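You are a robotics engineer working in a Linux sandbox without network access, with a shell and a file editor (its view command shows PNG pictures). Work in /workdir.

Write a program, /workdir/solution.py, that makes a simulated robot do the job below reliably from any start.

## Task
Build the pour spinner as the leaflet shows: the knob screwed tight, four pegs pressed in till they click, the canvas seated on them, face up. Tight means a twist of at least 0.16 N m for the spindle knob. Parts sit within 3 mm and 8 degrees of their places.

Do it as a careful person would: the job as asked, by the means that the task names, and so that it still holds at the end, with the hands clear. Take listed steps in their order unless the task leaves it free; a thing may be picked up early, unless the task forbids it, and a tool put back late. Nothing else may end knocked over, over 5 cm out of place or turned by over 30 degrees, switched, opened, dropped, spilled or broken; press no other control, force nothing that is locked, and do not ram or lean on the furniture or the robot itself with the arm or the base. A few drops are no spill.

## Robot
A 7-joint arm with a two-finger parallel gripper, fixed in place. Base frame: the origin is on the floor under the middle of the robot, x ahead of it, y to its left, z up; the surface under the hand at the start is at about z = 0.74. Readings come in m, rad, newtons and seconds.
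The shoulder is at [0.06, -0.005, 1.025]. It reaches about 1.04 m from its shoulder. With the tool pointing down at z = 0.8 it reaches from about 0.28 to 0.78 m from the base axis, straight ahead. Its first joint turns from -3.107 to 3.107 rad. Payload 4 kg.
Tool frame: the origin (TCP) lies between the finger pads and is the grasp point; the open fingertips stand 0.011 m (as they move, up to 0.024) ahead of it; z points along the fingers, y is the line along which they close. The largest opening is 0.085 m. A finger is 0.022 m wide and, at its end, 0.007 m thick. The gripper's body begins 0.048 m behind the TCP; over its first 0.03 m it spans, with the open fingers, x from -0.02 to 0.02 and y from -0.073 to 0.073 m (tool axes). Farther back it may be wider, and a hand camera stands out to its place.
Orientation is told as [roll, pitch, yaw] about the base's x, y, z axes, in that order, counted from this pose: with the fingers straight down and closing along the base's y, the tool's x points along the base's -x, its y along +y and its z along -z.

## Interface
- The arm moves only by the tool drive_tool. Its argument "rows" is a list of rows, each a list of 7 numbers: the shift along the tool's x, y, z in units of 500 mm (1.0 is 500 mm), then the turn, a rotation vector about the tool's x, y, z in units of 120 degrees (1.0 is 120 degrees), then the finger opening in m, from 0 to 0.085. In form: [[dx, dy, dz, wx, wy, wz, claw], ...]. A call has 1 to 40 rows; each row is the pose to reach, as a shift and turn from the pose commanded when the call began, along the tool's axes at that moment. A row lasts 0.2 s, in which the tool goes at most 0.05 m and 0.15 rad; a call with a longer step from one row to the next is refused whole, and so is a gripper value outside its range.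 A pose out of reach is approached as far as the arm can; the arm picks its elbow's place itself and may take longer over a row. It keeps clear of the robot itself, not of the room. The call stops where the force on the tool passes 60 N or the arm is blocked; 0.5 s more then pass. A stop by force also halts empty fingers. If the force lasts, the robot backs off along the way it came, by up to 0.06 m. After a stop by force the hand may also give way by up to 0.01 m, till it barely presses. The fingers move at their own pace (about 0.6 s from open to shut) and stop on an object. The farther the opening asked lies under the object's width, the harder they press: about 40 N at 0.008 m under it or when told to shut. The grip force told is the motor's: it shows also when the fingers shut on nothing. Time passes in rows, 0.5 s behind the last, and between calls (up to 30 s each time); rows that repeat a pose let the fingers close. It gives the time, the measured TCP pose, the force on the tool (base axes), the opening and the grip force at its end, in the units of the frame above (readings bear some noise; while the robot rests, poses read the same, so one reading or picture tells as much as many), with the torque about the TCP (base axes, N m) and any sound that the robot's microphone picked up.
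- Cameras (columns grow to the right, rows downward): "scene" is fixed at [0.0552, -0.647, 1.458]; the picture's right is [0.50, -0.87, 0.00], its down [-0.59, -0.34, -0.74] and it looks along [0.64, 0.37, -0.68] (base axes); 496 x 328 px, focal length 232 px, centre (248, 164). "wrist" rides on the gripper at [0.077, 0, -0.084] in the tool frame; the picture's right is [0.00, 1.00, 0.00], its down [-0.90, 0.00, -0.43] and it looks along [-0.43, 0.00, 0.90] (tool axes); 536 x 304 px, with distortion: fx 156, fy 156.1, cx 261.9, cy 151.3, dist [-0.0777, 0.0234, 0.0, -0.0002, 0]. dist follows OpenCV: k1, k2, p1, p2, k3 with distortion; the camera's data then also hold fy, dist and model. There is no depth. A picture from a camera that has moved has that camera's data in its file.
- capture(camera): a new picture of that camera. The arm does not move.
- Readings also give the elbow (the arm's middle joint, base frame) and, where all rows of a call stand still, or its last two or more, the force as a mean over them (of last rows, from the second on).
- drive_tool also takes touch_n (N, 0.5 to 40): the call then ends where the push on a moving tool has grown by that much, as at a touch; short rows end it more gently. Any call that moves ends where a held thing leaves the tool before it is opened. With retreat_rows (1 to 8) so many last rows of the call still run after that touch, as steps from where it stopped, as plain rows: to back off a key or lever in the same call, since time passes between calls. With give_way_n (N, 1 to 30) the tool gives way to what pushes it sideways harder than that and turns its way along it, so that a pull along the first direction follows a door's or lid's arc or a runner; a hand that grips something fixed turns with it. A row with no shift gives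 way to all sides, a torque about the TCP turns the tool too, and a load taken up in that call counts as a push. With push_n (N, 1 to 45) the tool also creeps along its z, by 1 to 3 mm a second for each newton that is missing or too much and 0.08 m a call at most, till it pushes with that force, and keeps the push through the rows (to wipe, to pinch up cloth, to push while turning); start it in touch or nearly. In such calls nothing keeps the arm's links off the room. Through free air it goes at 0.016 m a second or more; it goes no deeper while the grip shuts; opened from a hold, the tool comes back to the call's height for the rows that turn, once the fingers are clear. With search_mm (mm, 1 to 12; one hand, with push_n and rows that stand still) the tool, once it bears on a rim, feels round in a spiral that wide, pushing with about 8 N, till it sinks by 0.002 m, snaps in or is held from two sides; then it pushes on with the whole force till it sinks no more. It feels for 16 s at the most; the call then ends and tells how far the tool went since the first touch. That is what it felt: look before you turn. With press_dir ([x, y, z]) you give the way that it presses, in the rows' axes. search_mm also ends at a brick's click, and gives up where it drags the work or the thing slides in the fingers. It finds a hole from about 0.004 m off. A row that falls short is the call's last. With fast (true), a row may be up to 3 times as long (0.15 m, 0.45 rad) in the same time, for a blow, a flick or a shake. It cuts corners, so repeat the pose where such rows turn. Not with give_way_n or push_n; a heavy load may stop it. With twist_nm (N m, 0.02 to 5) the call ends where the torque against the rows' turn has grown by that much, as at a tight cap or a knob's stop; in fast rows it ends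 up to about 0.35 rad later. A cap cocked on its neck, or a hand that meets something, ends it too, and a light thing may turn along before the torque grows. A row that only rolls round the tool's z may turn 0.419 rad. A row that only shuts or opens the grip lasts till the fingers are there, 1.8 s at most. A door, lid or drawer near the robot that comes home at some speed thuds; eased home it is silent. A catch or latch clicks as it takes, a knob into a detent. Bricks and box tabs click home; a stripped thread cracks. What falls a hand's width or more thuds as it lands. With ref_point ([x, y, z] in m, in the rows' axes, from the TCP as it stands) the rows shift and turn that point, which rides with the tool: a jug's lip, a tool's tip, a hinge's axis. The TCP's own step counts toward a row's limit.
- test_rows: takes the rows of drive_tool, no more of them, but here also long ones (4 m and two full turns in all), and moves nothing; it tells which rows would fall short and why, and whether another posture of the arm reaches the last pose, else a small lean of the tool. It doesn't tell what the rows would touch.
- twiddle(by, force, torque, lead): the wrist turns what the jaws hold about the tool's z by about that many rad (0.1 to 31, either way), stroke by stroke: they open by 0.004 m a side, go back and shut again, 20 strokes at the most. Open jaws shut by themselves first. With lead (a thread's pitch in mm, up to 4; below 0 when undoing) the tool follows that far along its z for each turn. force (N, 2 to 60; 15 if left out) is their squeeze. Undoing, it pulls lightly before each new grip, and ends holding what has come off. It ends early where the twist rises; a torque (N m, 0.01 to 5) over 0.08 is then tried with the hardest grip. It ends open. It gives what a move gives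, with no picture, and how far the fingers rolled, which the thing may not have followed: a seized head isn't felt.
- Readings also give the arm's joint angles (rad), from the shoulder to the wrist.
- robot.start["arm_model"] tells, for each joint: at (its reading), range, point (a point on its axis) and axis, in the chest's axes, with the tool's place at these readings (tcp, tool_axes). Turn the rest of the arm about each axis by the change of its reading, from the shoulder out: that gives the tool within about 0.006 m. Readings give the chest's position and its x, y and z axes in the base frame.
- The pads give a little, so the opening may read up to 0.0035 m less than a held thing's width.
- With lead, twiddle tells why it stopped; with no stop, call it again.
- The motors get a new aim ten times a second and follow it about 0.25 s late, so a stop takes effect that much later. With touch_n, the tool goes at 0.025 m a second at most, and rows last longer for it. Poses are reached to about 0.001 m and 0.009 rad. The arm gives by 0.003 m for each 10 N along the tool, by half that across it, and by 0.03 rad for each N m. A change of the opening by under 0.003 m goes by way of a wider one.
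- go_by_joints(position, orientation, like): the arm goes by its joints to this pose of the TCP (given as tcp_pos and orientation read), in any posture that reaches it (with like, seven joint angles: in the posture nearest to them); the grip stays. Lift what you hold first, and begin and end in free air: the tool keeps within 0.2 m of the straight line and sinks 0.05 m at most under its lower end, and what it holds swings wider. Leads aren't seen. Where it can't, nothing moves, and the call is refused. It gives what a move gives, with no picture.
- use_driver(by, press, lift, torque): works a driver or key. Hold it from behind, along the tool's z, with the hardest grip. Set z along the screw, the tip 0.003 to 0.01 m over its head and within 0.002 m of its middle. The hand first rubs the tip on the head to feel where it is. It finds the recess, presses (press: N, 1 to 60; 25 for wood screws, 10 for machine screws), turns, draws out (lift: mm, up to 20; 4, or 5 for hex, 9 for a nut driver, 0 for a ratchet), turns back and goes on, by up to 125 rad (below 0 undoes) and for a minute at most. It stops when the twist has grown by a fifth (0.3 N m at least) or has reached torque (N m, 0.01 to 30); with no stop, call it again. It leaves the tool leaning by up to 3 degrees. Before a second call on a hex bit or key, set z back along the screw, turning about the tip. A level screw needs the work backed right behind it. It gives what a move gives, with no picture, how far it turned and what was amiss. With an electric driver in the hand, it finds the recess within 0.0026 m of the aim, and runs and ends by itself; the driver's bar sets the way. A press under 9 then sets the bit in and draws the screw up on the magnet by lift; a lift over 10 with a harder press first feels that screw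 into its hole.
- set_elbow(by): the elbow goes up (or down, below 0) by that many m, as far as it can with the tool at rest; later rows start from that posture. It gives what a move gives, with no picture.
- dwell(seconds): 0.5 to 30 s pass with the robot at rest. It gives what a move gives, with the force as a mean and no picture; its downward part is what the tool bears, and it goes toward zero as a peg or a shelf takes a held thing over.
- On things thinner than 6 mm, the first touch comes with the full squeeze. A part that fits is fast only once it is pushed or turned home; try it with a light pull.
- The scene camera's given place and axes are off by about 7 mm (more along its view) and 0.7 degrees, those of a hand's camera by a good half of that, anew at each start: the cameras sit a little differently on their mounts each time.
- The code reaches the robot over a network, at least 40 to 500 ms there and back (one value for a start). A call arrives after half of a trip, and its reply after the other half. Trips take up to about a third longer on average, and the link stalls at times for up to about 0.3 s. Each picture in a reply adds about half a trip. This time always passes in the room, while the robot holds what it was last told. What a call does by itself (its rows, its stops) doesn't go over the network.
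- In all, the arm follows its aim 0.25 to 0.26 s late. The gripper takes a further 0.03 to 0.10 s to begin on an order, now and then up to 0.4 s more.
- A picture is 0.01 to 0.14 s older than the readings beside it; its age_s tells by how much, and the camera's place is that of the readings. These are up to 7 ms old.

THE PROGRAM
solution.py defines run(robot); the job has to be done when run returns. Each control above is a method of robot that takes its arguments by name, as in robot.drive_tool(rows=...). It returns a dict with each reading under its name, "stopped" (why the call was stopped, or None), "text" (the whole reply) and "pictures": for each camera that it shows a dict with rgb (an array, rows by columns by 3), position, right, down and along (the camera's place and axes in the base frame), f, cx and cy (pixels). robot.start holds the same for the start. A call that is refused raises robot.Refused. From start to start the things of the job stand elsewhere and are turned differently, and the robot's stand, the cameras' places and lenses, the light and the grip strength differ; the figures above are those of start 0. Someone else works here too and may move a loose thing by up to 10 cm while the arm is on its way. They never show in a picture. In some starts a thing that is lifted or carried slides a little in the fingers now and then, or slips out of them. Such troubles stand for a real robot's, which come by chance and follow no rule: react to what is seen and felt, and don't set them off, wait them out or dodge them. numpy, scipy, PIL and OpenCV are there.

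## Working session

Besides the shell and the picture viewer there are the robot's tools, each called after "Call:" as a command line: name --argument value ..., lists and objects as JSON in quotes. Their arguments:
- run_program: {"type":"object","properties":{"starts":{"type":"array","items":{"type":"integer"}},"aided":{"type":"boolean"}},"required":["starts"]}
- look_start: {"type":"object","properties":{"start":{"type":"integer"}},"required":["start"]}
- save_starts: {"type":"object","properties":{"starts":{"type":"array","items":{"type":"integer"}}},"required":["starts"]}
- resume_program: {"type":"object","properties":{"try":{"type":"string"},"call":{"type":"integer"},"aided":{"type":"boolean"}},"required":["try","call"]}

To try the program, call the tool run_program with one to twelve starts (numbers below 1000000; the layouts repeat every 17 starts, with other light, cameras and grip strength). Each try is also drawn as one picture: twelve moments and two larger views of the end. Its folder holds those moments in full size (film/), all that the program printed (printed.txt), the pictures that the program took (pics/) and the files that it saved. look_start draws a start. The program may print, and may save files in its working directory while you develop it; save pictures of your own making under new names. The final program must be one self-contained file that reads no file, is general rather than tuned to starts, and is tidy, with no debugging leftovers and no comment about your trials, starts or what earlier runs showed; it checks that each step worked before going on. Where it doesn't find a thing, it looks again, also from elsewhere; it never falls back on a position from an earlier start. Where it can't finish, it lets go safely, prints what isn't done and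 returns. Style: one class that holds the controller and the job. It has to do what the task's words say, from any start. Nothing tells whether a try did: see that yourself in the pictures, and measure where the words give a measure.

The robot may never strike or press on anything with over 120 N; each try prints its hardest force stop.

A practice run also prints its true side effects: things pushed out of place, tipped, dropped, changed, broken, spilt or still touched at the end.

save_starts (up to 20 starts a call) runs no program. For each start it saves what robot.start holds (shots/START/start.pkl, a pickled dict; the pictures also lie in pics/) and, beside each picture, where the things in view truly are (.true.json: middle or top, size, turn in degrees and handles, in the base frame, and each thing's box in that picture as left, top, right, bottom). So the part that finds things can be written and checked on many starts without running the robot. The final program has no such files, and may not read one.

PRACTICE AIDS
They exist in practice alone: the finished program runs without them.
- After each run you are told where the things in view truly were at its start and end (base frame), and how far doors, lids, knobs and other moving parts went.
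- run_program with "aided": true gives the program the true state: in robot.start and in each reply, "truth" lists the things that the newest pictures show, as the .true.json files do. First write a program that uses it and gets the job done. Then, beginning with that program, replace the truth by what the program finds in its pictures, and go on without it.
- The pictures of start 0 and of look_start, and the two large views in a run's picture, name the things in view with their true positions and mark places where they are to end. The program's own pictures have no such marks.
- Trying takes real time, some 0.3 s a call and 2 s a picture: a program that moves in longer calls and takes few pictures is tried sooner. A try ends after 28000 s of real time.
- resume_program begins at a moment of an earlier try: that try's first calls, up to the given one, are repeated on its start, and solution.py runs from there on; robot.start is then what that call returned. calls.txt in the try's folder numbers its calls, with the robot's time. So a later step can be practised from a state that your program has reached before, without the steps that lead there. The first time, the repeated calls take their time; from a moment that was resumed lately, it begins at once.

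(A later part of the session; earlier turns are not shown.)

Call:
run_program --starts '[296,297,298,299,300,301,302,303,304,305,306,307]' --aided true

```text
start 296: the program ran to its end; ended at 633 s after 278 calls; force stops 0; side effects: none; picture: runs/050_start296/film.png
truly, at the start (base frame, m): hub disc middle [0.443, 0.219, 0.747], turned -23.0 degrees; brass collar middle [0.539, 0.002, 0.745], turned 11.0 degrees; blue spinner arm middle [0.344, 0.123, 0.747], turned -107.0 degrees; orange spinner arm middle [0.552, 0.092, 0.747], turned -27.0 degrees; square canvas middle [0.639, -0.495, 0.788], turned -74.0 degrees; canvas peg middle [0.42, -0.295, 0.767], turned 78.0 degrees; canvas peg middle [0.438, -0.196, 0.767], turned -10.0 degrees; canvas peg middle [0.428, -0.241, 0.767], turned 1.0 degrees; canvas peg middle [0.377, -0.249, 0.767], turned 109.0 degrees; spindle knob middle [0.63, 0.293, 0.749], turned 32.0 degrees; peg rack middle [0.606, -0.36, 0.748], turned -90.0 degrees
truly, at the end (base frame, m): blue spinner arm middle [0.621, -0.17, 0.802], turned 95.0 degrees; orange spinner arm middle [0.621, -0.17, 0.802], turned 4.0 degrees; square canvas middle [0.621, -0.17, 0.853], turned -131.0 degrees; spinner base middle [0.621, -0.17, 0.785], turned -90.0 degrees; peg rack middle [0.606, -0.36, 0.748], turned -90.0 degrees; pour spinner leaflet middle [0.87, -0.276, 0.873], turned -91.0 degrees; canvas rest middle [0.639, -0.495, 0.76], turned -74.0 degrees
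The pour spinner is built.

start 297: the program ran to its end; ended at 621 s after 268 calls; force stops 0; side effects: none; picture: runs/050_start297/film.png
truly, at the start (base frame, m): ball bearing middle [0.427, -0.212, 0.745], turned 37.0 degrees; hub disc middle [0.712, 0.097, 0.747], turned 175.0 degrees; brass collar middle [0.629, 0.062, 0.745], turned -35.0 degrees; blue spinner arm middle [0.498, 0.085, 0.747], turned -23.0 degrees; orange spinner arm middle [0.463, -0.056, 0.747], turned -38.0 degrees; square canvas middle [0.636, -0.703, 0.788], turned -86.0 degrees; canvas peg middle [0.449, -0.486, 0.767], turned -115.0 degrees; canvas peg middle [0.545, -0.582, 0.767], turned 103.0 degrees; canvas peg middle [0.369, -0.288, 0.767], turned -104.0 degrees; canvas peg middle [0.746, -0.499, 0.767], turned -133.0 degrees; spindle knob middle [0.712, -0.003, 0.749], turned -10.0 degrees; spinner base middle [0.621, -0.32, 0.785], turned -90.0 degrees; pour spinner leaflet middle [0.881, -0.257, 0.873], turned -90.0 degrees; blue squeeze bottle middle [0.906, 0.04, 0.819], turned -90.0 degrees
truly, at the end (base frame, m): blue spinner arm middle [0.621, -0.32, 0.802], turned -86.0 degrees; orange spinner arm middle [0.621, -0.32, 0.802], turned 4.0 degrees; square canvas middle [0.622, -0.32, 0.854], turned -131.0 degrees; spinner base middle [0.621, -0.32, 0.785], turned -90.0 degrees; pour spinner leaflet middle [0.881, -0.257, 0.873], turned -90.0 degrees; peg rack middle [0.606, -0.51, 0.748], turned -90.0 degrees
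The pour spinner is built.

start 298: the program ran to its end; ended at 717 s after 306 calls; force stops 0; side effects: none; picture: runs/050_start298/film.png
truly, at the start (base frame, m): ball bearing middle [0.394, -0.194, 0.745], turned -40.0 degrees; hub disc middle [0.571, 0.075, 0.747], turned -136.0 degrees; brass collar middle [0.704, -0.04, 0.745], turned 85.0 degrees; blue spinner arm middle [0.587, -0.095, 0.747], turned -3.0 degrees; orange spinner arm middle [0.385, 0.007, 0.747], turned 81.0 degrees; square canvas middle [0.598, -0.578, 0.788], turned -79.0 degrees; canvas peg middle [0.408, -0.544, 0.767], turned -18.0 degrees; canvas peg middle [0.448, -0.193, 0.767], turned 86.0 degrees; canvas peg middle [0.353, -0.39, 0.767], turned 64.0 degrees; spindle knob middle [0.593, -0.003, 0.749], turned 165.0 degrees; spinner base middle [0.621, -0.27, 0.785], turned -90.0 degrees; peg rack middle [0.606, -0.46, 0.748], turned -90.0 degrees; canvas rest middle [0.598, -0.578, 0.76], turned -79.0 degrees
truly, at the end (base frame, m): blue spinner arm middle [0.621, -0.27, 0.802], turned -91.0 degrees; orange spinner arm middle [0.621, -0.27, 0.802], turned 1.0 degrees; square canvas middle [0.623, -0.271, 0.853], turned -135.0 degrees; spinner base middle [0.621, -0.27, 0.785], turned -90.0 degrees; peg rack middle [0.606, -0.46, 0.748], turned -90.0 degrees; pour spinner leaflet middle [0.892, -0.332, 0.873], turned -91.0 degrees; canvas rest middle [0.598, -0.578, 0.76], turned -79.0 degrees
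The pour spinner is built.

start 299: the program ran to its end; ended at 943 s after 419 calls; force stops 0; side effects: none; picture: runs/050_start299/film.png
truly, at the start (base frame, m): ball bearing middle [0.475, 0.1, 0.745], turned 141.0 degrees; hub disc middle [0.583, 0.268, 0.747], turned -112.0 degrees; brass collar middle [0.44, 0.292, 0.745], turned 116.0 degrees; blue spinner arm middle [0.652, 0.144, 0.747], turned -8.0 degrees; orange spinner arm middle [0.728, 0.219, 0.747], turned -167.0 degrees; square canvas middle [0.564, -0.44, 0.788], turned -72.0 degrees; canvas peg middle [0.747, -0.264, 0.767], turned -42.0 degrees; canvas peg middle [0.824, -0.313, 0.767], turned 143.0 degrees; canvas peg middle [0.694, -0.319, 0.767], turned 169.0 degrees; canvas peg middle [0.454, -0.199, 0.767], turned 131.0 degrees; spindle knob middle [0.47, 0.186, 0.749], turned 72.0 degrees; spinner base middle [0.621, -0.07, 0.785], turned -90.0 degrees; peg rack middle [0.606, -0.26, 0.748], turned -90.0 degrees
truly, at the end (base frame, m): hub disc middle [0.621, -0.07, 0.788], turned -144.0 degrees; blue spinner arm middle [0.621, -0.07, 0.802], turned -92.0 degrees; orange spinner arm middle [0.621, -0.07, 0.802], turned 178.0 degrees; square canvas middle [0.621, -0.07, 0.854], turned -137.0 degrees; canvas peg middle [0.619, -0.142, 0.828], turned -45.0 degrees; canvas peg middle [0.55, -0.068, 0.828], turned 150.0 degrees; spinner base middle [0.621, -0.07, 0.785], turned -90.0 degrees; peg rack middle [0.606, -0.26, 0.748], turned -90.0 degrees; pour spinner leaflet middle [0.882, -0.063, 0.873], turned -89.0 degrees
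the peg 2 did not go into its hole; trying again
The pour spinner is built.

start 300: the program ran to its end; ended at 2098 s after 1100 calls; force stops 0; side effects: none; picture: runs/050_start300/film.png
truly, at the start (base frame, m): ball bearing middle [0.492, -0.127, 0.745], turned -37.0 degrees; hub disc middle [0.616, -0.041, 0.747], turned -166.0 degrees; brass collar middle [0.487, -0.012, 0.745], turned 155.0 degrees; blue spinner arm middle [0.653, -0.176, 0.747], turned 25.0 degrees; orange spinner arm middle [0.533, 0.074, 0.747], turned 149.0 degrees; square canvas middle [0.601, -0.71, 0.788], turned -119.0 degrees; canvas peg middle [0.339, -0.487, 0.767], turned -76.0 degrees; canvas peg middle [0.405, -0.452, 0.767], turned -2.0 degrees; canvas peg middle [0.418, -0.306, 0.767], turned -122.0 degrees; canvas peg middle [0.738, -0.603, 0.767], turned -153.0 degrees; spindle knob middle [0.381, -0.249, 0.749], turned 63.0 degrees; spinner base middle [0.621, -0.37, 0.785], turned -90.0 degrees; peg rack middle [0.606, -0.56, 0.748], turned -90.0 degrees
truly, at the end (base frame, m): hub disc middle [0.587, -0.373, 0.788], turned 158.0 degrees; brass collar middle [0.587, -0.373, 0.814], turned 120.0 degrees; blue spinner arm middle [0.587, -0.373, 0.802], turned -106.0 degrees; orange spinner arm middle [0.587, -0.373, 0.802], turned 162.0 degrees; square canvas middle [0.601, -0.71, 0.788], turned -119.0 degrees; canvas peg middle [0.339, -0.487, 0.767], turned -76.0 degrees; canvas peg middle [0.405, -0.452, 0.767], turned -2.0 degrees; canvas peg middle [0.418, -0.306, 0.767], turned -122.0 degrees; spindle knob middle [0.625, -0.417, 0.759], turned -159.0 degrees; canvas rest middle [0.601, -0.71, 0.76], turned -119.0 degrees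; peg rack middle [0.606, -0.56, 0.748], turned -90.0 degrees
the knob did not come tight; trying again
the knob could not be taken up; trying again
the knob is nowhere to be seen; trying again
the knob is nowhere to be seen; trying again
Stopped: the knob is nowhere to be seen
Not fitted: knob, peg 1, peg 2, peg 3, peg 4, canvas

start 301: the program ran to its end; ended at 863 s after 334 calls; force stops 0; side effects: none; picture: runs/050_start301/film.png
truly, at the start (base frame, m): ball bearing middle [0.756, -0.001, 0.745], turned 88.0 degrees; hub disc middle [0.715, -0.087, 0.747], turned -143.0 degrees; brass collar middle [0.6, -0.135, 0.745], turned 56.0 degrees; blue spinner arm middle [0.428, -0.157, 0.747], turned 71.0 degrees; orange spinner arm middle [0.602, 0.016, 0.747], turned -116.0 degrees; square canvas middle [0.781, -0.654, 0.788], turned -100.0 degrees; canvas peg middle [0.485, -0.355, 0.767], turned 164.0 degrees; canvas peg middle [0.463, -0.289, 0.767], turned -70.0 degrees; canvas peg middle [0.433, -0.484, 0.767], turned 26.0 degrees; canvas peg middle [0.722, -0.538, 0.774], turned -92.0 degrees; spindle knob middle [0.672, 0.188, 0.749], turned -172.0 degrees; spinner base middle [0.671, -0.32, 0.785], turned -90.0 degrees
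truly, at the end (base frame, m): blue spinner arm middle [0.671, -0.32, 0.802], turned 88.0 degrees; orange spinner arm middle [0.671, -0.32, 0.802], turned 179.0 degrees; square canvas middle [0.672, -0.319, 0.855], turned -45.0 degrees; spinner base middle [0.671, -0.32, 0.785], turned -90.0 degrees; pour spinner leaflet middle [0.939, -0.296, 0.873], turned -89.0 degrees; peg rack middle [0.647, -0.536, 0.748], turned -92.0 degrees
The pour spinner is built.

start 302: the program ran to its end; ended at 1173 s after 493 calls; force stops 0; side effects: none; picture: runs/050_start302/film.png
truly, at the start (base frame, m): ball bearing middle [0.511, 0.199, 0.745], turned -115.0 degrees; hub disc middle [0.627, 0.242, 0.747], turned -168.0 degrees; brass collar middle [0.356, 0.031, 0.745], turned 11.0 degrees; blue spinner arm middle [0.399, -0.072, 0.747], turned 40.0 degrees; orange spinner arm middle [0.602, 0.003, 0.747], turned 43.0 degrees; square canvas middle [0.685, -0.598, 0.788], turned -84.0 degrees; canvas peg middle [0.485, -0.41, 0.767], turned -102.0 degrees; canvas peg middle [0.635, -0.386, 0.767], turned 58.0 degrees; canvas peg middle [0.67, -0.397, 0.75], turned -86.0 degrees; canvas peg middle [0.451, -0.236, 0.767], turned -29.0 degrees; spindle knob middle [0.749, 0.003, 0.749], turned 178.0 degrees; spinner base middle [0.621, -0.22, 0.785], turned -90.0 degrees
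truly, at the end (base frame, m): blue spinner arm middle [0.621, -0.22, 0.802], turned -87.0 degrees; orange spinner arm middle [0.621, -0.22, 0.802], turned 3.0 degrees; square canvas middle [0.621, -0.219, 0.854], turned -131.0 degrees; spinner base middle [0.621, -0.22, 0.785], turned -90.0 degrees; pour spinner leaflet middle [0.883, -0.271, 0.873], turned -89.0 degrees; peg rack middle [0.662, -0.45, 0.748], turned -56.0 degrees
the peg 2 did not go into its hole; trying again
The pour spinner is built.

start 303: the program ran to its end; ended at 940 s after 438 calls; force stops 0; side effects: none; picture: runs/050_start303/film.png
truly, at the start (base frame, m): ball bearing middle [0.717, -0.108, 0.745], turned -166.0 degrees; hub disc middle [0.616, 0.045, 0.747], turned 96.0 degrees; brass collar middle [0.723, -0.021, 0.745], turned -58.0 degrees; blue spinner arm middle [0.449, 0.089, 0.747], turned 40.0 degrees; orange spinner arm middle [0.565, -0.05, 0.747], turned -25.0 degrees; square canvas middle [0.608, -0.697, 0.788], turned -116.0 degrees; canvas peg middle [0.454, -0.384, 0.767], turned 139.0 degrees; canvas peg middle [0.696, -0.547, 0.75], turned 170.0 degrees; canvas peg middle [0.485, -0.561, 0.767], turned -150.0 degrees; canvas peg middle [0.818, -0.57, 0.767], turned -133.0 degrees; spindle knob middle [0.635, -0.149, 0.749], turned -69.0 degrees
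truly, at the end (base frame, m): blue spinner arm middle [0.621, -0.32, 0.802], turned -89.0 degrees; orange spinner arm middle [0.621, -0.32, 0.802], turned 0.0 degrees; square canvas middle [0.62, -0.32, 0.854], turned -134.0 degrees; spinner base middle [0.621, -0.32, 0.785], turned -90.0 degrees; pour spinner leaflet middle [0.879, -0.313, 0.873], turned -94.0 degrees; peg rack middle [0.611, -0.501, 0.748], turned -88.0 degrees
The pour spinner is built.

start 304: the program ran to its end; ended at 771 s after 276 calls; force stops 0; side effects: none; picture: runs/050_start304/film.png
truly, at the start (base frame, m): ball bearing middle [0.622, -0.1, 0.745], turned -10.0 degrees; hub disc middle [0.435, -0.188, 0.747], turned 127.0 degrees; brass collar middle [0.622, 0.007, 0.745], turned 12.0 degrees; blue spinner arm middle [0.735, 0.153, 0.747], turned -35.0 degrees; orange spinner arm middle [0.495, 0.138, 0.747], turned 3.0 degrees; square canvas middle [0.589, -0.654, 0.788], turned -72.0 degrees; canvas peg middle [0.374, -0.378, 0.767], turned -96.0 degrees; canvas peg middle [0.74, -0.537, 0.767], turned -92.0 degrees; canvas peg middle [0.456, -0.361, 0.767], turned 177.0 degrees; canvas peg middle [0.676, -0.527, 0.767], turned 85.0 degrees; spindle knob middle [0.393, -0.053, 0.749], turned -83.0 degrees; spout ring middle [0.572, 0.563, 0.753], turned -65.0 degrees; yellow squeeze bottle middle [0.926, 0.17, 0.819], turned -90.0 degrees
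truly, at the end (base frame, m): blue spinner arm middle [0.621, -0.27, 0.802], turned -92.0 degrees; orange spinner arm middle [0.621, -0.27, 0.802], turned -1.0 degrees; square canvas middle [0.621, -0.27, 0.854], turned -137.0 degrees; spinner base middle [0.621, -0.27, 0.785], turned -90.0 degrees; peg rack middle [0.606, -0.46, 0.748], turned -90.0 degrees; pour spinner leaflet middle [0.892, -0.261, 0.873], turned -90.0 degrees
The pour spinner is built.

start 305: the program ran to its end; ended at 676 s after 317 calls; force stops 0; side effects: none; picture: runs/050_start305/film.png
truly, at the start (base frame, m): ball bearing middle [0.689, 0.08, 0.745], turned 143.0 degrees; hub disc middle [0.769, -0.018, 0.747], turned 65.0 degrees; brass collar middle [0.547, 0.107, 0.745], turned 163.0 degrees; blue spinner arm middle [0.406, 0.018, 0.747], turned -144.0 degrees; orange spinner arm middle [0.79, 0.272, 0.747], turned 174.0 degrees; square canvas middle [0.716, -0.541, 0.788], turned -107.0 degrees; canvas peg middle [0.429, -0.427, 0.767], turned -124.0 degrees; canvas peg middle [0.393, -0.295, 0.767], turned -152.0 degrees; canvas peg middle [0.503, -0.167, 0.767], turned 156.0 degrees; canvas peg middle [0.485, -0.281, 0.767], turned -166.0 degrees; spindle knob middle [0.553, 0.022, 0.749], turned -95.0 degrees
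truly, at the end (base frame, m): blue spinner arm middle [0.671, -0.22, 0.802], turned 93.0 degrees; orange spinner arm middle [0.671, -0.22, 0.802], turned -179.0 degrees; square canvas middle [0.671, -0.22, 0.853], turned -134.0 degrees; spinner base middle [0.671, -0.22, 0.785], turned -90.0 degrees; peg rack middle [0.656, -0.41, 0.748], turned -90.0 degrees; pour spinner leaflet middle [0.932, -0.203, 0.873], turned -87.0 degrees; canvas rest middle [0.716, -0.541, 0.76], turned -107.0 degrees
the hub slipped out of the fingers; trying again
The pour spinner is built.

start 306: the program ran to its end; ended at 692 s after 293 calls; force stops 0; side effects: none; picture: runs/050_start306/film.png
truly, at the start (base frame, m): ball bearing middle [0.501, 0.108, 0.745], turned -154.0 degrees; hub disc middle [0.684, -0.111, 0.747], turned -69.0 degrees; brass collar middle [0.331, -0.234, 0.745], turned 91.0 degrees; blue spinner arm middle [0.771, 0.033, 0.747], turned -102.0 degrees; orange spinner arm middle [0.519, -0.042, 0.747], turned 103.0 degrees; square canvas middle [0.719, -0.624, 0.788], turned -89.0 degrees; canvas peg middle [0.486, -0.575, 0.767], turned -162.0 degrees; canvas peg middle [0.371, -0.54, 0.75], turned 111.0 degrees; canvas peg middle [0.388, -0.355, 0.767], turned 135.0 degrees; canvas peg middle [0.451, -0.349, 0.767], turned -141.0 degrees; spindle knob middle [0.654, 0.019, 0.749], turned 99.0 degrees; peg rack middle [0.475, -0.498, 0.748], turned -91.0 degrees
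truly, at the end (base frame, m): blue spinner arm middle [0.621, -0.32, 0.802], turned 92.0 degrees; orange spinner arm middle [0.621, -0.32, 0.802], turned 180.0 degrees; square canvas middle [0.62, -0.322, 0.854], turned -44.0 degrees; spinner base middle [0.621, -0.32, 0.785], turned -90.0 degrees; peg rack middle [0.477, -0.499, 0.748], turned -90.0 degrees; pour spinner leaflet middle [0.874, -0.291, 0.873], turned -91.0 degrees; canvas rest middle [0.719, -0.624, 0.76], turned -89.0 degrees
Stopped: row 1 steps farther than a row can; nothing moved
Not fitted: canvas

start 307: the program ran to its end; ended at 907 s after 384 calls; force stops 0; side effects: none; picture: runs/050_start307/film.png
truly, at the start (base frame, m): ball bearing middle [0.474, -0.147, 0.745], turned -57.0 degrees; hub disc middle [0.348, -0.086, 0.747], turned 93.0 degrees; brass collar middle [0.657, -0.133, 0.745], turned -20.0 degrees; blue spinner arm middle [0.611, -0.191, 0.747], turned -1.0 degrees; orange spinner arm middle [0.641, -0.011, 0.747], turned 80.0 degrees; square canvas middle [0.672, -0.743, 0.788], turned -97.0 degrees; canvas peg middle [0.393, -0.524, 0.767], turned 2.0 degrees; canvas peg middle [0.696, -0.623, 0.767], turned -118.0 degrees; canvas peg middle [0.338, -0.574, 0.767], turned -3.0 degrees; canvas peg middle [0.362, -0.431, 0.767], turned -117.0 degrees; spindle knob middle [0.717, -0.037, 0.749], turned 9.0 degrees; spout ring middle [0.572, 0.463, 0.753], turned -65.0 degrees
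truly, at the end (base frame, m): blue spinner arm middle [0.621, -0.37, 0.802], turned -88.0 degrees; orange spinner arm middle [0.621, -0.37, 0.802], turned 4.0 degrees; square canvas middle [0.621, -0.37, 0.854], turned -134.0 degrees; spinner base middle [0.621, -0.37, 0.785], turned -90.0 degrees; pour spinner leaflet middle [0.869, -0.402, 0.873], turned -90.0 degrees; peg rack middle [0.606, -0.56, 0.748], turned -90.0 degrees
the blue arm slipped out of the fingers; trying again
the blue arm slipped out of the fingers; trying again
The pour spinner is built.
```

```bash
cd /workdir; ls runs | tail -15; grep -n "REFUSED" runs/050_start306/log.txt | cut -c1-300; grep -n "twist\|== \|PRINT" runs/050_start300/log.txt | cut -c1-260 | head -80
```

```text
049_start293
049_start294
049_start295
050_start296
050_start297
050_start298
050_start299
050_start300
050_start301
050_start302
050_start303
050_start304
050_start305
050_start306
050_start307
491:REFUSED drive_tool row 1 steps farther than a row can; nothing moved
52:== stack bearing #22
85:== stack hub #42
119:== stack blue arm #64
136:== search blue arm #74
173:== stack orange arm #97
205:== stack collar #116
235:== stack knob #134
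260:  twist (2.967, 'the grip shut on nothing') 
262:  twist (0.0, 'the jaws are shut, and hold nothing') 
264:  twist (0.0, 'the jaws are shut, and hold nothing') 
266:  twist (0.0, 'the jaws are shut, and hold nothing') 
268:  twist (0.0, 'the jaws are shut, and hold nothing') 
270:  twist (0.0, 'the jaws are shut, and hold nothing') 
272:  twist (0.0, 'the jaws are shut, and hold nothing') 
274:  twist (0.0, 'the jaws are shut, and hold nothing') 
276:  twist (0.0, 'the jaws are shut, and hold nothing') 
278:  twist (0.0, 'the jaws are shut, and hold nothing') 
280:  twist (0.0, 'the jaws are shut, and hold nothing') 
282:  twist (0.0, 'the jaws are shut, and hold nothing') 
284:  twist (0.0, 'the jaws are shut, and hold nothing') 
286:  twist (0.0, 'the jaws are shut, and hold nothing') 
290:PRINT the knob did not come tight; trying again
291:== stack knob #165
296:== search knob #167
312:== make_room knob #173
313:== inspect_rotor  #173
318:== drag  #175
329:== search knob #183
345:== make_room knob #189
346:== inspect_rotor  #189
351:== drag  #191
361:== search knob #198
408:== make_room knob #226
409:== drag  #226
422:== search knob #236
471:== make_room knob #266
472:== inspect_rotor  #266
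477:== drag  #268
489:== search knob #277
505:== make_room knob #283
506:== inspect_rotor  #283
511:== turn_rotor  #285
519:== inspect_rotor  #291
524:== search knob #293
571:== make_room knob #321
572:== inspect_rotor  #321
577:== drag  #323
588:== search knob #331
635:== make_room knob #359
636:== inspect_rotor  #359
641:== turn_rotor  #361
650:== inspect_rotor  #368
655:== search knob #370
702:== make_room knob #398
703:== inspect_rotor  #398
708:== drag  #400
719:== search knob #408
766:== make_room knob #436
767:== inspect_rotor  #436
772:== turn_rotor  #438
782:== inspect_rotor  #446
787:== search knob #448
837:== search knob #478
879:== make_room knob #507
880:== inspect_rotor  #507
885:== drag  #509
898:== search knob #519
945:== make_room knob #547
946:== drag  #547
961:== search knob #559
1008:== make_room knob #589
1009:== drag  #589
1019:== search knob #596
1063:PRINT the knob could not be taken up; trying again
1064:== by_joints  #624
1067:== stack knob #626
1069:== make_room knob #626
1070:== drag  #626
1084:== search knob #637
1131:== make_room knob #667
```

```bash
cd /workdir; cat src/g_ctrl.py
```

```text
# ---------------------------------------------------------------- the robot and its job

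STACK = ("bearing", "hub", "blue arm", "orange arm", "collar", "knob")
SEATS = {"bearing": 0.030, "hub": 0.041, "blue arm": 0.055, "orange arm": 0.055, "collar": 0.069, "knob": 0.0795}
ARMS = STACK[2:4]
PEGS = ("peg 1", "peg 2", "peg 3", "peg 4")
PARTS = (*STACK, *PEGS, "canvas")
SPINDLE_TIP, ARM_TOP, PIN, CANVAS_SEAT, REST_TOP = 0.090, 0.069, 0.009, 0.105, 0.04
THREAD_MM, KNOB_TORQUE, LEAST_SCREWING = 1.25, 0.24, 22.0
SAFE_HEIGHT, SEEN_HIGH, TIGHT, FORK_PLAY = TABLE + 0.28, 0.0045, 0.0005, 0.06
FALLEN_LEVELS = (0.012, 0.026, 0.04, 0.056, 0.075, 0.095, 0.122)
TOOL_AXES = np.diag([-1.0, 1.0, -1.0])
# Routes to try, from the most direct on: how much higher, and how much nearer to the robot.
DETOURS = ((0, 0), (0.03, 0), (0.06, 0), (0.1, 0), (0.06, 0.08), (0.15, 0), (0.15, 0.1), (0.22, 0.15))
# Places to look from: ahead of and left of the tray, height, twist, lean and its bearing.
SURVEY = ((-0.10, 0.22, 0.21, 2.2, 0.3, -1.57), (-0.05, 0.15, 0.20, 1.2, 0.3, 3.14),
          (-0.22, 0.38, 0.22, 0, 0, 0), (-0.02, 0.38, 0.23, 0, 0.55, 0), (-0.02, 0.15, 0.23, 0, 0.5, 0),
          (-0.22, 0.12, 0.22, -0.5, 0, 0), (-0.08, -0.02, 0.21, -1.6, 0.25, 1.57),
          (-0.22, -0.12, 0.22, -0.6, 0, 0), (-0.04, -0.12, 0.23, 0, 0.45, 0),
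          (-0.06, -0.27, 0.23, 0, 0.5, -0.5), (-0.24, -0.29, 0.22, -0.2, 0.1, -1.57))


class SpinnerBuilder:
    """Drives the arm and builds the spinner. A step that cannot be done raises RuntimeError."""

    def __init__(self, robot):
        self.robot = robot
        self.held = None
        self.done = []
        self.clicks = 0
        self.popped = False
        self.note(robot.start)
        self.aim = self.tool.copy()
        self.claw = OPEN
        chest = frame(robot.start["chest position"], np.array(robot.start["chest axes"]).T)
        joints = np.array(robot.start["arm_model"]["point"])
        self.shoulder = carry(chest, [*joints[0, :2], joints[1, 2]])
        self.mount = np.eye(4)
        self.grey = None
        self.things = {}
        self.last_seen = {}
        self.tried = []
        self.handled = set()

    # ------------------------------------------------------------ moving

    def note(self, reply):
        """Takes in a reply: the tool's pose, the opening and the sounds of pegs going in or coming out."""
        self.reply = reply
        axes = Rotation.from_euler("xyz", reply["orientation"]).as_matrix() @ TOOL_AXES
        self.tool = frame(reply["tcp_pos"], axes)
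        self.width = reply["grip_width"]
        self.roll = reply["joint angles"][6]
        heard, holds_peg = str(reply.get("heard")), self.held is not None and self.held.name in PEGS
        self.clicks += "snap" in heard or "click" in heard
        self.popped |= "pop" in heard and not holds_peg and len(self.done) > len(STACK)
        return reply

    def rows(self, poses):
        """The poses as rows for drive_tool."""
        moves = [inverse(self.aim) @ pose for pose in poses]
        return [[*(move[:3, 3] / 0.5).tolist(), *(rotvec_of(move) / np.radians(120)).tolist(), self.claw]
                for move in moves]

    def drive(self, poses, **options):
        """Follows the poses; True if the last one was reached without a stop."""
        for leg in portions(poses, 20):
            reply = self.note(self.robot.drive_tool(rows=self.rows(leg), **options))
            if "row's line" in (reply["stopped"] or ""):
                way = unit((leg[-1] - self.aim)[:3, 3])
                self.aim = shifted(self.aim, way * (way @ (self.tool - self.aim)[:3, 3]))
                return False
            loaded = length(reply["ft_force"]) > 3
            fell_short = length((self.tool - leg[-1])[:3, 3]) > 0.01 and not loaded
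            if reply["stopped"] or fell_short or "out of reach" in reply["text"] or "push_n" in options:
                self.aim = self.tool.copy()
                return False
            self.aim = leg[-1] if loaded else between(leg[-1], self.tool, 0.5)
        return True

    def move(self, goal, pace=0.045, **options):
        return self.drive(steps(self.aim, goal, pace), **options)

    def settle(self, goal, point=(0, 0, 0), tolerance=0.0006, pace=0.045):
        """Moves until a point that rides with the tool is truly where the goal has it."""
        for _ in range(4):
            self.move(goal, pace)
            self.check_hold()
            miss = carry(self.tool, point) - carry(goal, point)
            if length(miss * (1, 1, 0.5)) < tolerance:
                break

    def touch(self, goal, force):
        """Moves gently toward the goal; True if something was met on the way."""
        return not self.move(goal, 0.002, touch_n=force)

    def bear_down(self, poses, force, **options):
        self.drive(poses, push_n=force, press_dir=(self.aim[:3, :3].T @ -UP).tolist(), **options)

    def feel_in(self, force):
        """Bears down and feels round for the hole; True if the held thing sank or is held from two sides."""
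        self.bear_down([self.aim] * 2, force, search_mm=3)
        self.check_hold()
        return "sank" in (self.reply["stopped"] or "")

    def rise(self, by, pace=0.02):
        self.move(self.within_reach(shifted(self.aim, max(0.0, by) * UP)), pace)

    def set_claw(self, opening):
        self.claw = float(np.clip(opening, 0, OPEN))
        self.drive([self.aim])

    def within_reach(self, tool):
        """The pose, moved toward the shoulder or away from it as far as the arm needs."""
        inward = unit((self.shoulder - backed(tool, WRIST_TO_TCP)[:3, 3]) * (1, 1, 0))
        for _ in range(60):
            stretch = posture(self.shoulder, tool)[0]
            if LEAST_STRETCH < stretch < FULL_STRETCH - 0.004:
                break
            tool = shifted(tool, 0.005 * np.sign(stretch - 0.5) * inward)
        return tool

    def room(self, tool, opening, ignore=(), load=None, cap=0.03):
        """The least gap between the hand, with what it holds, and the things and table."""
        pads, rest = (carry(tool, points) for points in hand_cloud(round(opening, 3)))
        cloud = np.r_[pads, rest] if load is None else np.r_[pads, rest, carry(tool, load)]
        gap = min(cap, rest[:, 2].min() - TABLE)
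        for name, thing in self.things.items():
            if name not in ignore:
                local = carry(inverse(thing.pose), cloud)
                near = local[np.abs(local).max(1) < thing.body.size + cap]
                gap = min(gap, distance_to(thing.body, near).min(initial=cap))
        return gap

    def route(self, goal, level, inward, long_way):
        """Up to a level, across (drawn toward the robot by `inward`) and down to the goal."""
        ends = [self.within_reach(shifted(pose, (level - pose[2, 3]) * UP
                                          + inward * unit((self.shoulder - pose[:3, 3]) * (1, 1, 0))))
                for pose in (self.aim, goal)]
        return joined([self.aim, ends[0], *map(self.within_reach, steps(*ends, 0.04, long_way)), goal])

    def fly(self, goal, opening=None):
        """Goes to a pose in free air by the lowest route that keeps clear of everything."""
        load = None if self.held is None else carry(self.held.pose, self.held.thing.body.points[::3])
        if opening is not None and self.held is None:
            self.claw = opening
        width = max(self.claw, self.width)
        wanted = min(0.02, 0.9 * self.room(self.aim, width, load=load), 0.9 * self.room(goal, width, load=load))
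        rolls = [np.unwrap([self.roll] + [posture(self.shoulder, pose)[2] for pose in steps(self.aim, goal, 0.1, way)])
                 for way in (False, True)]
        near_level = max(tilt_of(-self.aim), tilt_of(-goal)) > 0.9
        long_way = abs(rolls[1][-1]) < abs(rolls[0][-1]) - 1 and abs(self.reply["joint angles"][4]) < np.pi / 2
        level, best = max(self.aim[2, 3], goal[2, 3]), (-np.inf, [])
        for rise, inward in DETOURS:
            poses = self.route(goal, level + rise, inward, long_way)
            gap = min((self.room(pose, width, load=load) for pose in poses), default=np.inf)
            best = max(best, (gap, poses), key=lambda entry: entry[0])
            if gap >= wanted:
                break
        start, poses = self.aim, best[1]
        if not all(self.drive_elbow_up(leg) for leg in portions(poses, 4 if near_level else 20)):
            self.check_hold()
            reached = int(np.argmin([np.abs(pose - self.aim).sum() for pose in poses]))
            self.drive(joined([self.aim, *poses[:reached][::-1], start]))
            if not (self.by_joints(goal) and self.move(goal)):
                raise RuntimeError("the arm could not get to its next place")
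        self.check_hold()

    def by_joints(self, goal):
        """Rises and goes, high over the goal, into the usual posture (elbow up, wrist bent forward) if it can."""
        self.rise(SAFE_HEIGHT - self.aim[2, 3], 0.04)
        goal = self.within_reach(shifted(goal, max(0.0, SAFE_HEIGHT - goal[2, 3]) * UP))
        angles = Rotation.from_matrix(goal[:3, :3] @ TOOL_AXES).as_euler("xyz")
        outward = bearing_of(backed(goal, WRIST_TO_TCP)[:3, 3] - self.shoulder)
        like = [outward, 0.6, 0.0, 1.3, 0.0, *posture(self.shoulder, goal)[1:]]
        try:
            self.note(self.robot.go_by_joints(position=goal[:3, 3].tolist(), orientation=angles.tolist(), like=like))
        except self.robot.Refused:
            return False
        self.aim = self.tool.copy()
        return True

    def drive_elbow_up(self, poses):
        """Follows the poses, then raises the elbow, which swings down when the wrist is nearly straight."""
        reached = self.drive(poses)
        if self.reply["elbow"][2] < self.shoulder[2] + 0.05:
            self.note(self.robot.set_elbow(by=0.2))
        return reached

    def unwind(self):
        """Goes back to the usual posture if the upper arm or the forearm has rolled aside."""
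        if max(abs(self.reply["joint angles"][joint]) for joint in (2, 4)) > 0.6:
            spot = self.things["tray"].pose[:3, 3] - (0.15, 0, 0)
            self.by_joints(frame(spot, hand(bearing_of(spot - self.shoulder))))

    # ------------------------------------------------------------ looking

    def look(self):
        picture = self.robot.capture(camera="wrist")["pictures"]["wrist"]
        return mounted(make_view(picture, self.tool, self.width), self.mount)

    def look_over(self):
        """A picture to search in: it knows where the fitted parts and the other pegs are."""
        view = self.look()
        if self.done and length((self.tool - self.things["tray"].pose)[:2, 3]) < 0.2:
            self.find_spindle(view)
            if "blue arm" in self.done:
                self.find_rotor(view)
        view.known = [(thing.body, thing.pose) for name, thing in self.things.items() if name in (*self.done, *PEGS)]
        return view

    def view_pose(self, point, distance, aside=0.0):
        """A tool pose that has the point in the open part of the picture."""
        outward = bearing_of(point - self.shoulder)
        options = [frame(point - axes @ (0.03, 0, distance), axes) for axes in
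                   (hand(outward + aside + twist, lean, outward) for lean in np.arange(0, 1.05, 0.15)
                    for twist in (0, -0.7, 0.7))]
        return min(options, key=lambda tool: min(strain(self.shoulder, tool), 50) + tilt_of(-tool)
                   + 20 * above(self.room(tool, OPEN), 0.025, 0))

    def sweep(self):
        """Pictures of the whole work area."""
        tray, side, views = self.things["tray"].pose[:3, 3], np.sign(self.roll), []
        for ahead, left, height, twist, lean, toward in SURVEY:
            axes = hand(twist * side, lean, toward * side) if abs(twist) > 0.4 else hand(twist, lean, toward)
            self.fly(self.within_reach(frame(tray + (ahead, left, height), axes)), OPEN)
            views.append(self.look_over())
        return views

    def work_area(self):
        x, y = self.things["tray"].pose[:2, 3]
        return x - 0.38, x + 0.36, y - 0.54, y + 0.62

    def seek_tray(self):
        """Looks for the tray from where the hand starts, then from other places; returns the pictures."""
        views = [make_view(self.robot.start["pictures"]["wrist"], self.tool, self.width)]
        places = [0.0, -0.35, 0.3]
        while (tray := find_tray(views[-1:], (0.25, 1.0, -0.8, 0.6))) is None:
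            if not places:
                raise RuntimeError("the spinner's base is nowhere to be seen")
            self.fly(frame((0.5, places.pop(0), TABLE + 0.28), hand(0, 0.3, 0)), OPEN)
            views.append(self.look())
        self.things["tray"] = Record(body=SHAPES["tray"], pose=tray)
        return views

    def calibrate(self, views):
        """Corrects the hand camera's mount and the pictures by the table's specks; notes the table's colour."""
        area = self.work_area()
        for search in (14, 3):
            tracks = speck_tracks(views, area, self.things["tray"].pose[:3, 3], search)
            if len(tracks) >= 30:
                self.mount = solve_mount(views, tracks)
                for view in views:
                    mounted(view, self.mount)
        level = overhead(views, area, TABLE, 0.01)
        self.grey = np.median(level.colour[level.cover > 0.2], 0)

    def survey(self):
        """Looks over the table and finds the parts and all that stands in the way."""
        views = self.seek_tray() + self.sweep()
        self.calibrate(views)
        area, tray = self.work_area(), self.things["tray"].pose
        closer = find_tray(nearest_views(views, tray[:3, 3], 7) or views, around(tray, 0.28))
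        if closer is not None:
            tray = self.things["tray"].pose = closer
        leaflet = find_leaflet(views, tray[:3, 3])
        if leaflet is not None:
            self.things["leaflet"] = Record(body=slab(0.33, 0.44, 0.15), pose=leaflet @ frame((0, 0, -0.143)))
        for index, pose in enumerate(find_bottles(views, area, self.grey)):
            self.things[f"bottle {index}"] = Record(body=SHAPES["bottle"], pose=pose)
        for names in [("canvas",), ("rack",)] + [(name,) for name in STACK] + [PEGS]:
            for name, thing in zip(names, self.spot(names[0], views, area, len(names))):
                self.things[name] = thing
        if "canvas" in self.things:
            canvas = self.things["canvas"].pose
            rest = upright(canvas[:3, 3] - REST_TOP * UP, wrap(bearing_of(canvas[:3, 0]), np.pi / 2))
            self.things["rest"] = Record(body=SHAPES["rest"], pose=rest)

    def floors(self, name):
        """What a thing may be lying flat on: each floor's height, and the thing that bears it."""
        floors = [(REST_TOP, None)] if name == "canvas" else [(0.0, None), (TRAY_FLOOR, "tray")]
        if name in self.handled and name in PEGS:
            floors += [(0.016, "rack"), (REST_TOP + 0.016, "canvas"), *product((ARM_TOP, ARM_TOP - 0.007), ARMS)]
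        return [(height, base) for height, base in floors if base is None or base in self.things]

    def vacant(self, name, height, base, grid):
        """The points of a level grid at which a thing on that floor may be."""
        in_tray = np.linalg.norm((grid - self.things["tray"].pose[:3, 3])[..., :2], axis=2) < TRAY_RADIUS
        if base in (None, "tray"):
            free = in_tray == (base == "tray")
        else:
            below = carry(inverse(self.things[base].pose), grid) * (1, 1, 0) + 0.01 * UP
            free = distance_to(self.things[base].body, below) < 0
        for other, thing in self.things.items():
            if other != name and (height <= TRAY_FLOOR or name in PEGS):
                local = carry(inverse(thing.pose), grid)
                near = np.abs(local).max(2) < thing.body.size + 0.01
                free[near] &= distance_to(thing.body, local[near]) > 0.003
        return free

    def spot(self, name, views, area, count=1):
        """What the pictures show of one kind of thing that stands or lies flat within an area."""
        looks, found = [LOOKS["peg"], LOOKS["lying peg"]] if name in PEGS else [LOOKS[name]], []
        for (height, base), look in product(self.floors(name), looks):
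            part = area
            if base is not None:
                near = around(self.things[base].pose, 0.14)
                part = max(area[0], near[0]), min(area[1], near[1]), max(area[2], near[2]), min(area[3], near[3])
            if min(part[1] - part[0], part[3] - part[2]) > 0.03:
                shown = [blanked(view, TABLE + height + 0.01) for view in views]
                found += candidates(shown, look, part, TABLE + height, self.grey, count + 2,
                                    partial(self.vacant, name, height, base))
        return [self.in_hole(thing, views) for thing in self.likeliest(name, found, count)]

    def spot_fallen(self, name, views, area):
        """What the pictures show of a part that may have fallen anyhow; the nearer to its fall, the likelier."""
        look, last, seeds, found = LOOKS[name], self.last_seen.get(name, np.eye(4)), [], []
        parts = [thing for other, thing in self.things.items() if other in PARTS]

        def free(points):
            return np.all([distance_to(part.body, carry(inverse(part.pose), points)) > 0.002 for part in parts], 0)

        for level in FALLEN_LEVELS:
            seeds += likely_places(views, look, area, TABLE + level - look.level, self.grey, 3, free)
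        starts = [Record(body=SHAPES[name], pose=pose, score=score) for score, pose in seeds]
        for start in self.likeliest(name, starts, 5):
            floor = TABLE + (REST_TOP if name == "canvas" else TRAY_FLOOR * self.over_tray(start.pose))
            thing = tumbled(views, look, start.pose, floor, self.grey, self.built(), last)
            if thing.score > 0.38 and free(middle_of(thing)):
                thing.score -= 0.2 * min(0.25, length((thing.pose - last)[:2, 3]))
                found.append(thing)
        return self.likeliest(name, found, 1)

    def times_tried(self, thing):
        return sum(length(middle_of(thing) - place) < 0.01 for place in self.tried)

    def likeliest(self, name, found, count):
        """The best of the finds that lie apart; places tried in vain count for less."""
        for thing in found:
            thing.score -= 0.04 * self.times_tried(thing)
        apart = []
        twins = [thing for other, thing in self.things.items() if other != name and {other, name} <= set(PEGS)]
        for thing in sorted(found, key=lambda thing: -thing.score):
            if all(length(middle_of(thing) - middle_of(other)) > 0.02 for other in apart + twins):
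                apart.append(thing)
        return apart[:count]

    def locate(self, name, views, area):
        """The likeliest find of a thing, as a list of one or none."""
        if name not in PEGS:
            flat = [] if name in self.handled else self.spot(name, views, area)
            return flat or self.spot_fallen(name, views, area)
        found = self.spot(name, views, area)
        if len(views) > 2 and not any(peg.score > 0.52 for peg in found):
            leaning = leaning_pegs(views, self.things["tray"].pose[:3, 3], self.grey, self.built())
            found += self.likeliest(name, leaning, 1)
        return sorted(found, key=lambda peg: -peg.score)[:1]

    def built(self):
        """The (shape, pose) of the tray and of all that is fitted to it."""
        return [(self.things[name].body, self.things[name].pose) for name in ["tray"] + self.done]

    def in_hole(self, thing, views):
        """Measures anew a peg that stands in a hole of an arm or of the rack, which sets its height."""
        if thing.look is LOOKS["peg"]:
            rack, foot = self.things.get("rack"), np.array([*thing.pose[:2, 3], TABLE + 0.016 - PIN])
            views = nearest_views(views, thing.pose[:3, 3], 5) or views
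            if thing.floor > TABLE + ARM_TOP - PIN:
                slack, top = (0.003, 0.003, 0.006, 0.08, 0.08, 0), FLANGE * UP
                foot = carry(fit(views, thing.body, thing.pose, slack, self.built(), about=top).pose, top) - top
                thing.pose = upright([*foot[:2], max(foot[2] - 0.0015, TABLE + ARM_TOP - PIN)])
            elif rack is not None and distance_to(rack.body, carry(inverse(rack.pose), foot)) < 0:
                thing.pose = fit(views, thing.body, upright(foot), (0.003, 0.003, 0, 0, 0, 0)).pose
        return thing

    def lose(self, name):
        """Marks a thing as one that has to be looked for again."""
        self.last_seen[name] = self.things.pop(name).pose

    def search(self, name):
        """Looks for a thing around where it was last seen, then from elsewhere, then everywhere."""
        if name in self.things:
            self.tried.append(middle_of(self.things[name]))
            self.lose(name)
        views = []
        if name in self.last_seen:
            last = self.last_seen[name]
            for aside, sure in ((0.0, None), (1.8, 0.55), (-1.8, 0.46)):
                self.fly(self.view_pose(np.array([*last[:2, 3], TABLE]), 0.2, aside), OPEN)
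                views.append(self.look_over())
                for thing in self.locate(name, views, around(last, 0.22)) if sure else ():
                    if thing.score > sure:
                        self.things[name] = thing
                        return
        for thing in self.locate(name, views + self.sweep(), self.work_area()):
            self.things[name] = thing
            return
        raise RuntimeError(f"the {name} is nowhere to be seen")

    def confirm(self, name, view):
        """Corrects a thing's place from a near picture; False if it is not where it was thought to be.
        One that was found anew at the same place needs less proof."""
        thing = self.things[name]
        others = [(other.body, other.pose) for key, other in self.things.items()
                  if key != name and length((other.pose - thing.pose)[:3, 3]) < 0.15]
        result = fit([view], thing.body, thing.pose, (0.003, 0.003, 0, 0, 0, 0.05 * (len(thing.look.yaws) > 1)), others)
        tinted = face_tint([view], thing.look, result.pose, self.grey) > 0.3
        there = result.seen > 25 and result.support > (0.37 - 0.05 * self.times_tried(thing) if tinted else 0.45)
        if there:
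            thing.pose = result.pose
        return there

    def find_spindle(self, view):
        """Measures the tray anew, which may have been pushed; returns the foot of its spindle."""
        tray = self.things["tray"]
        result = fit([view], tray.body, tray.pose, (0.002, 0.002, 0, 0, 0, 0), reaches=(3, 2, 1.5, 1.5))
        if result.support < 0.35:
            result.pose = find_tray([view], around(tray.pose, 0.28))
        if result.pose is not None:
            shift = (result.pose - tray.pose)[:3, 3]
            for name in ["tray"] + self.done:
                self.things[name].pose = shifted(self.things[name].pose, shift)
        return tray.pose[:3, 3]
```

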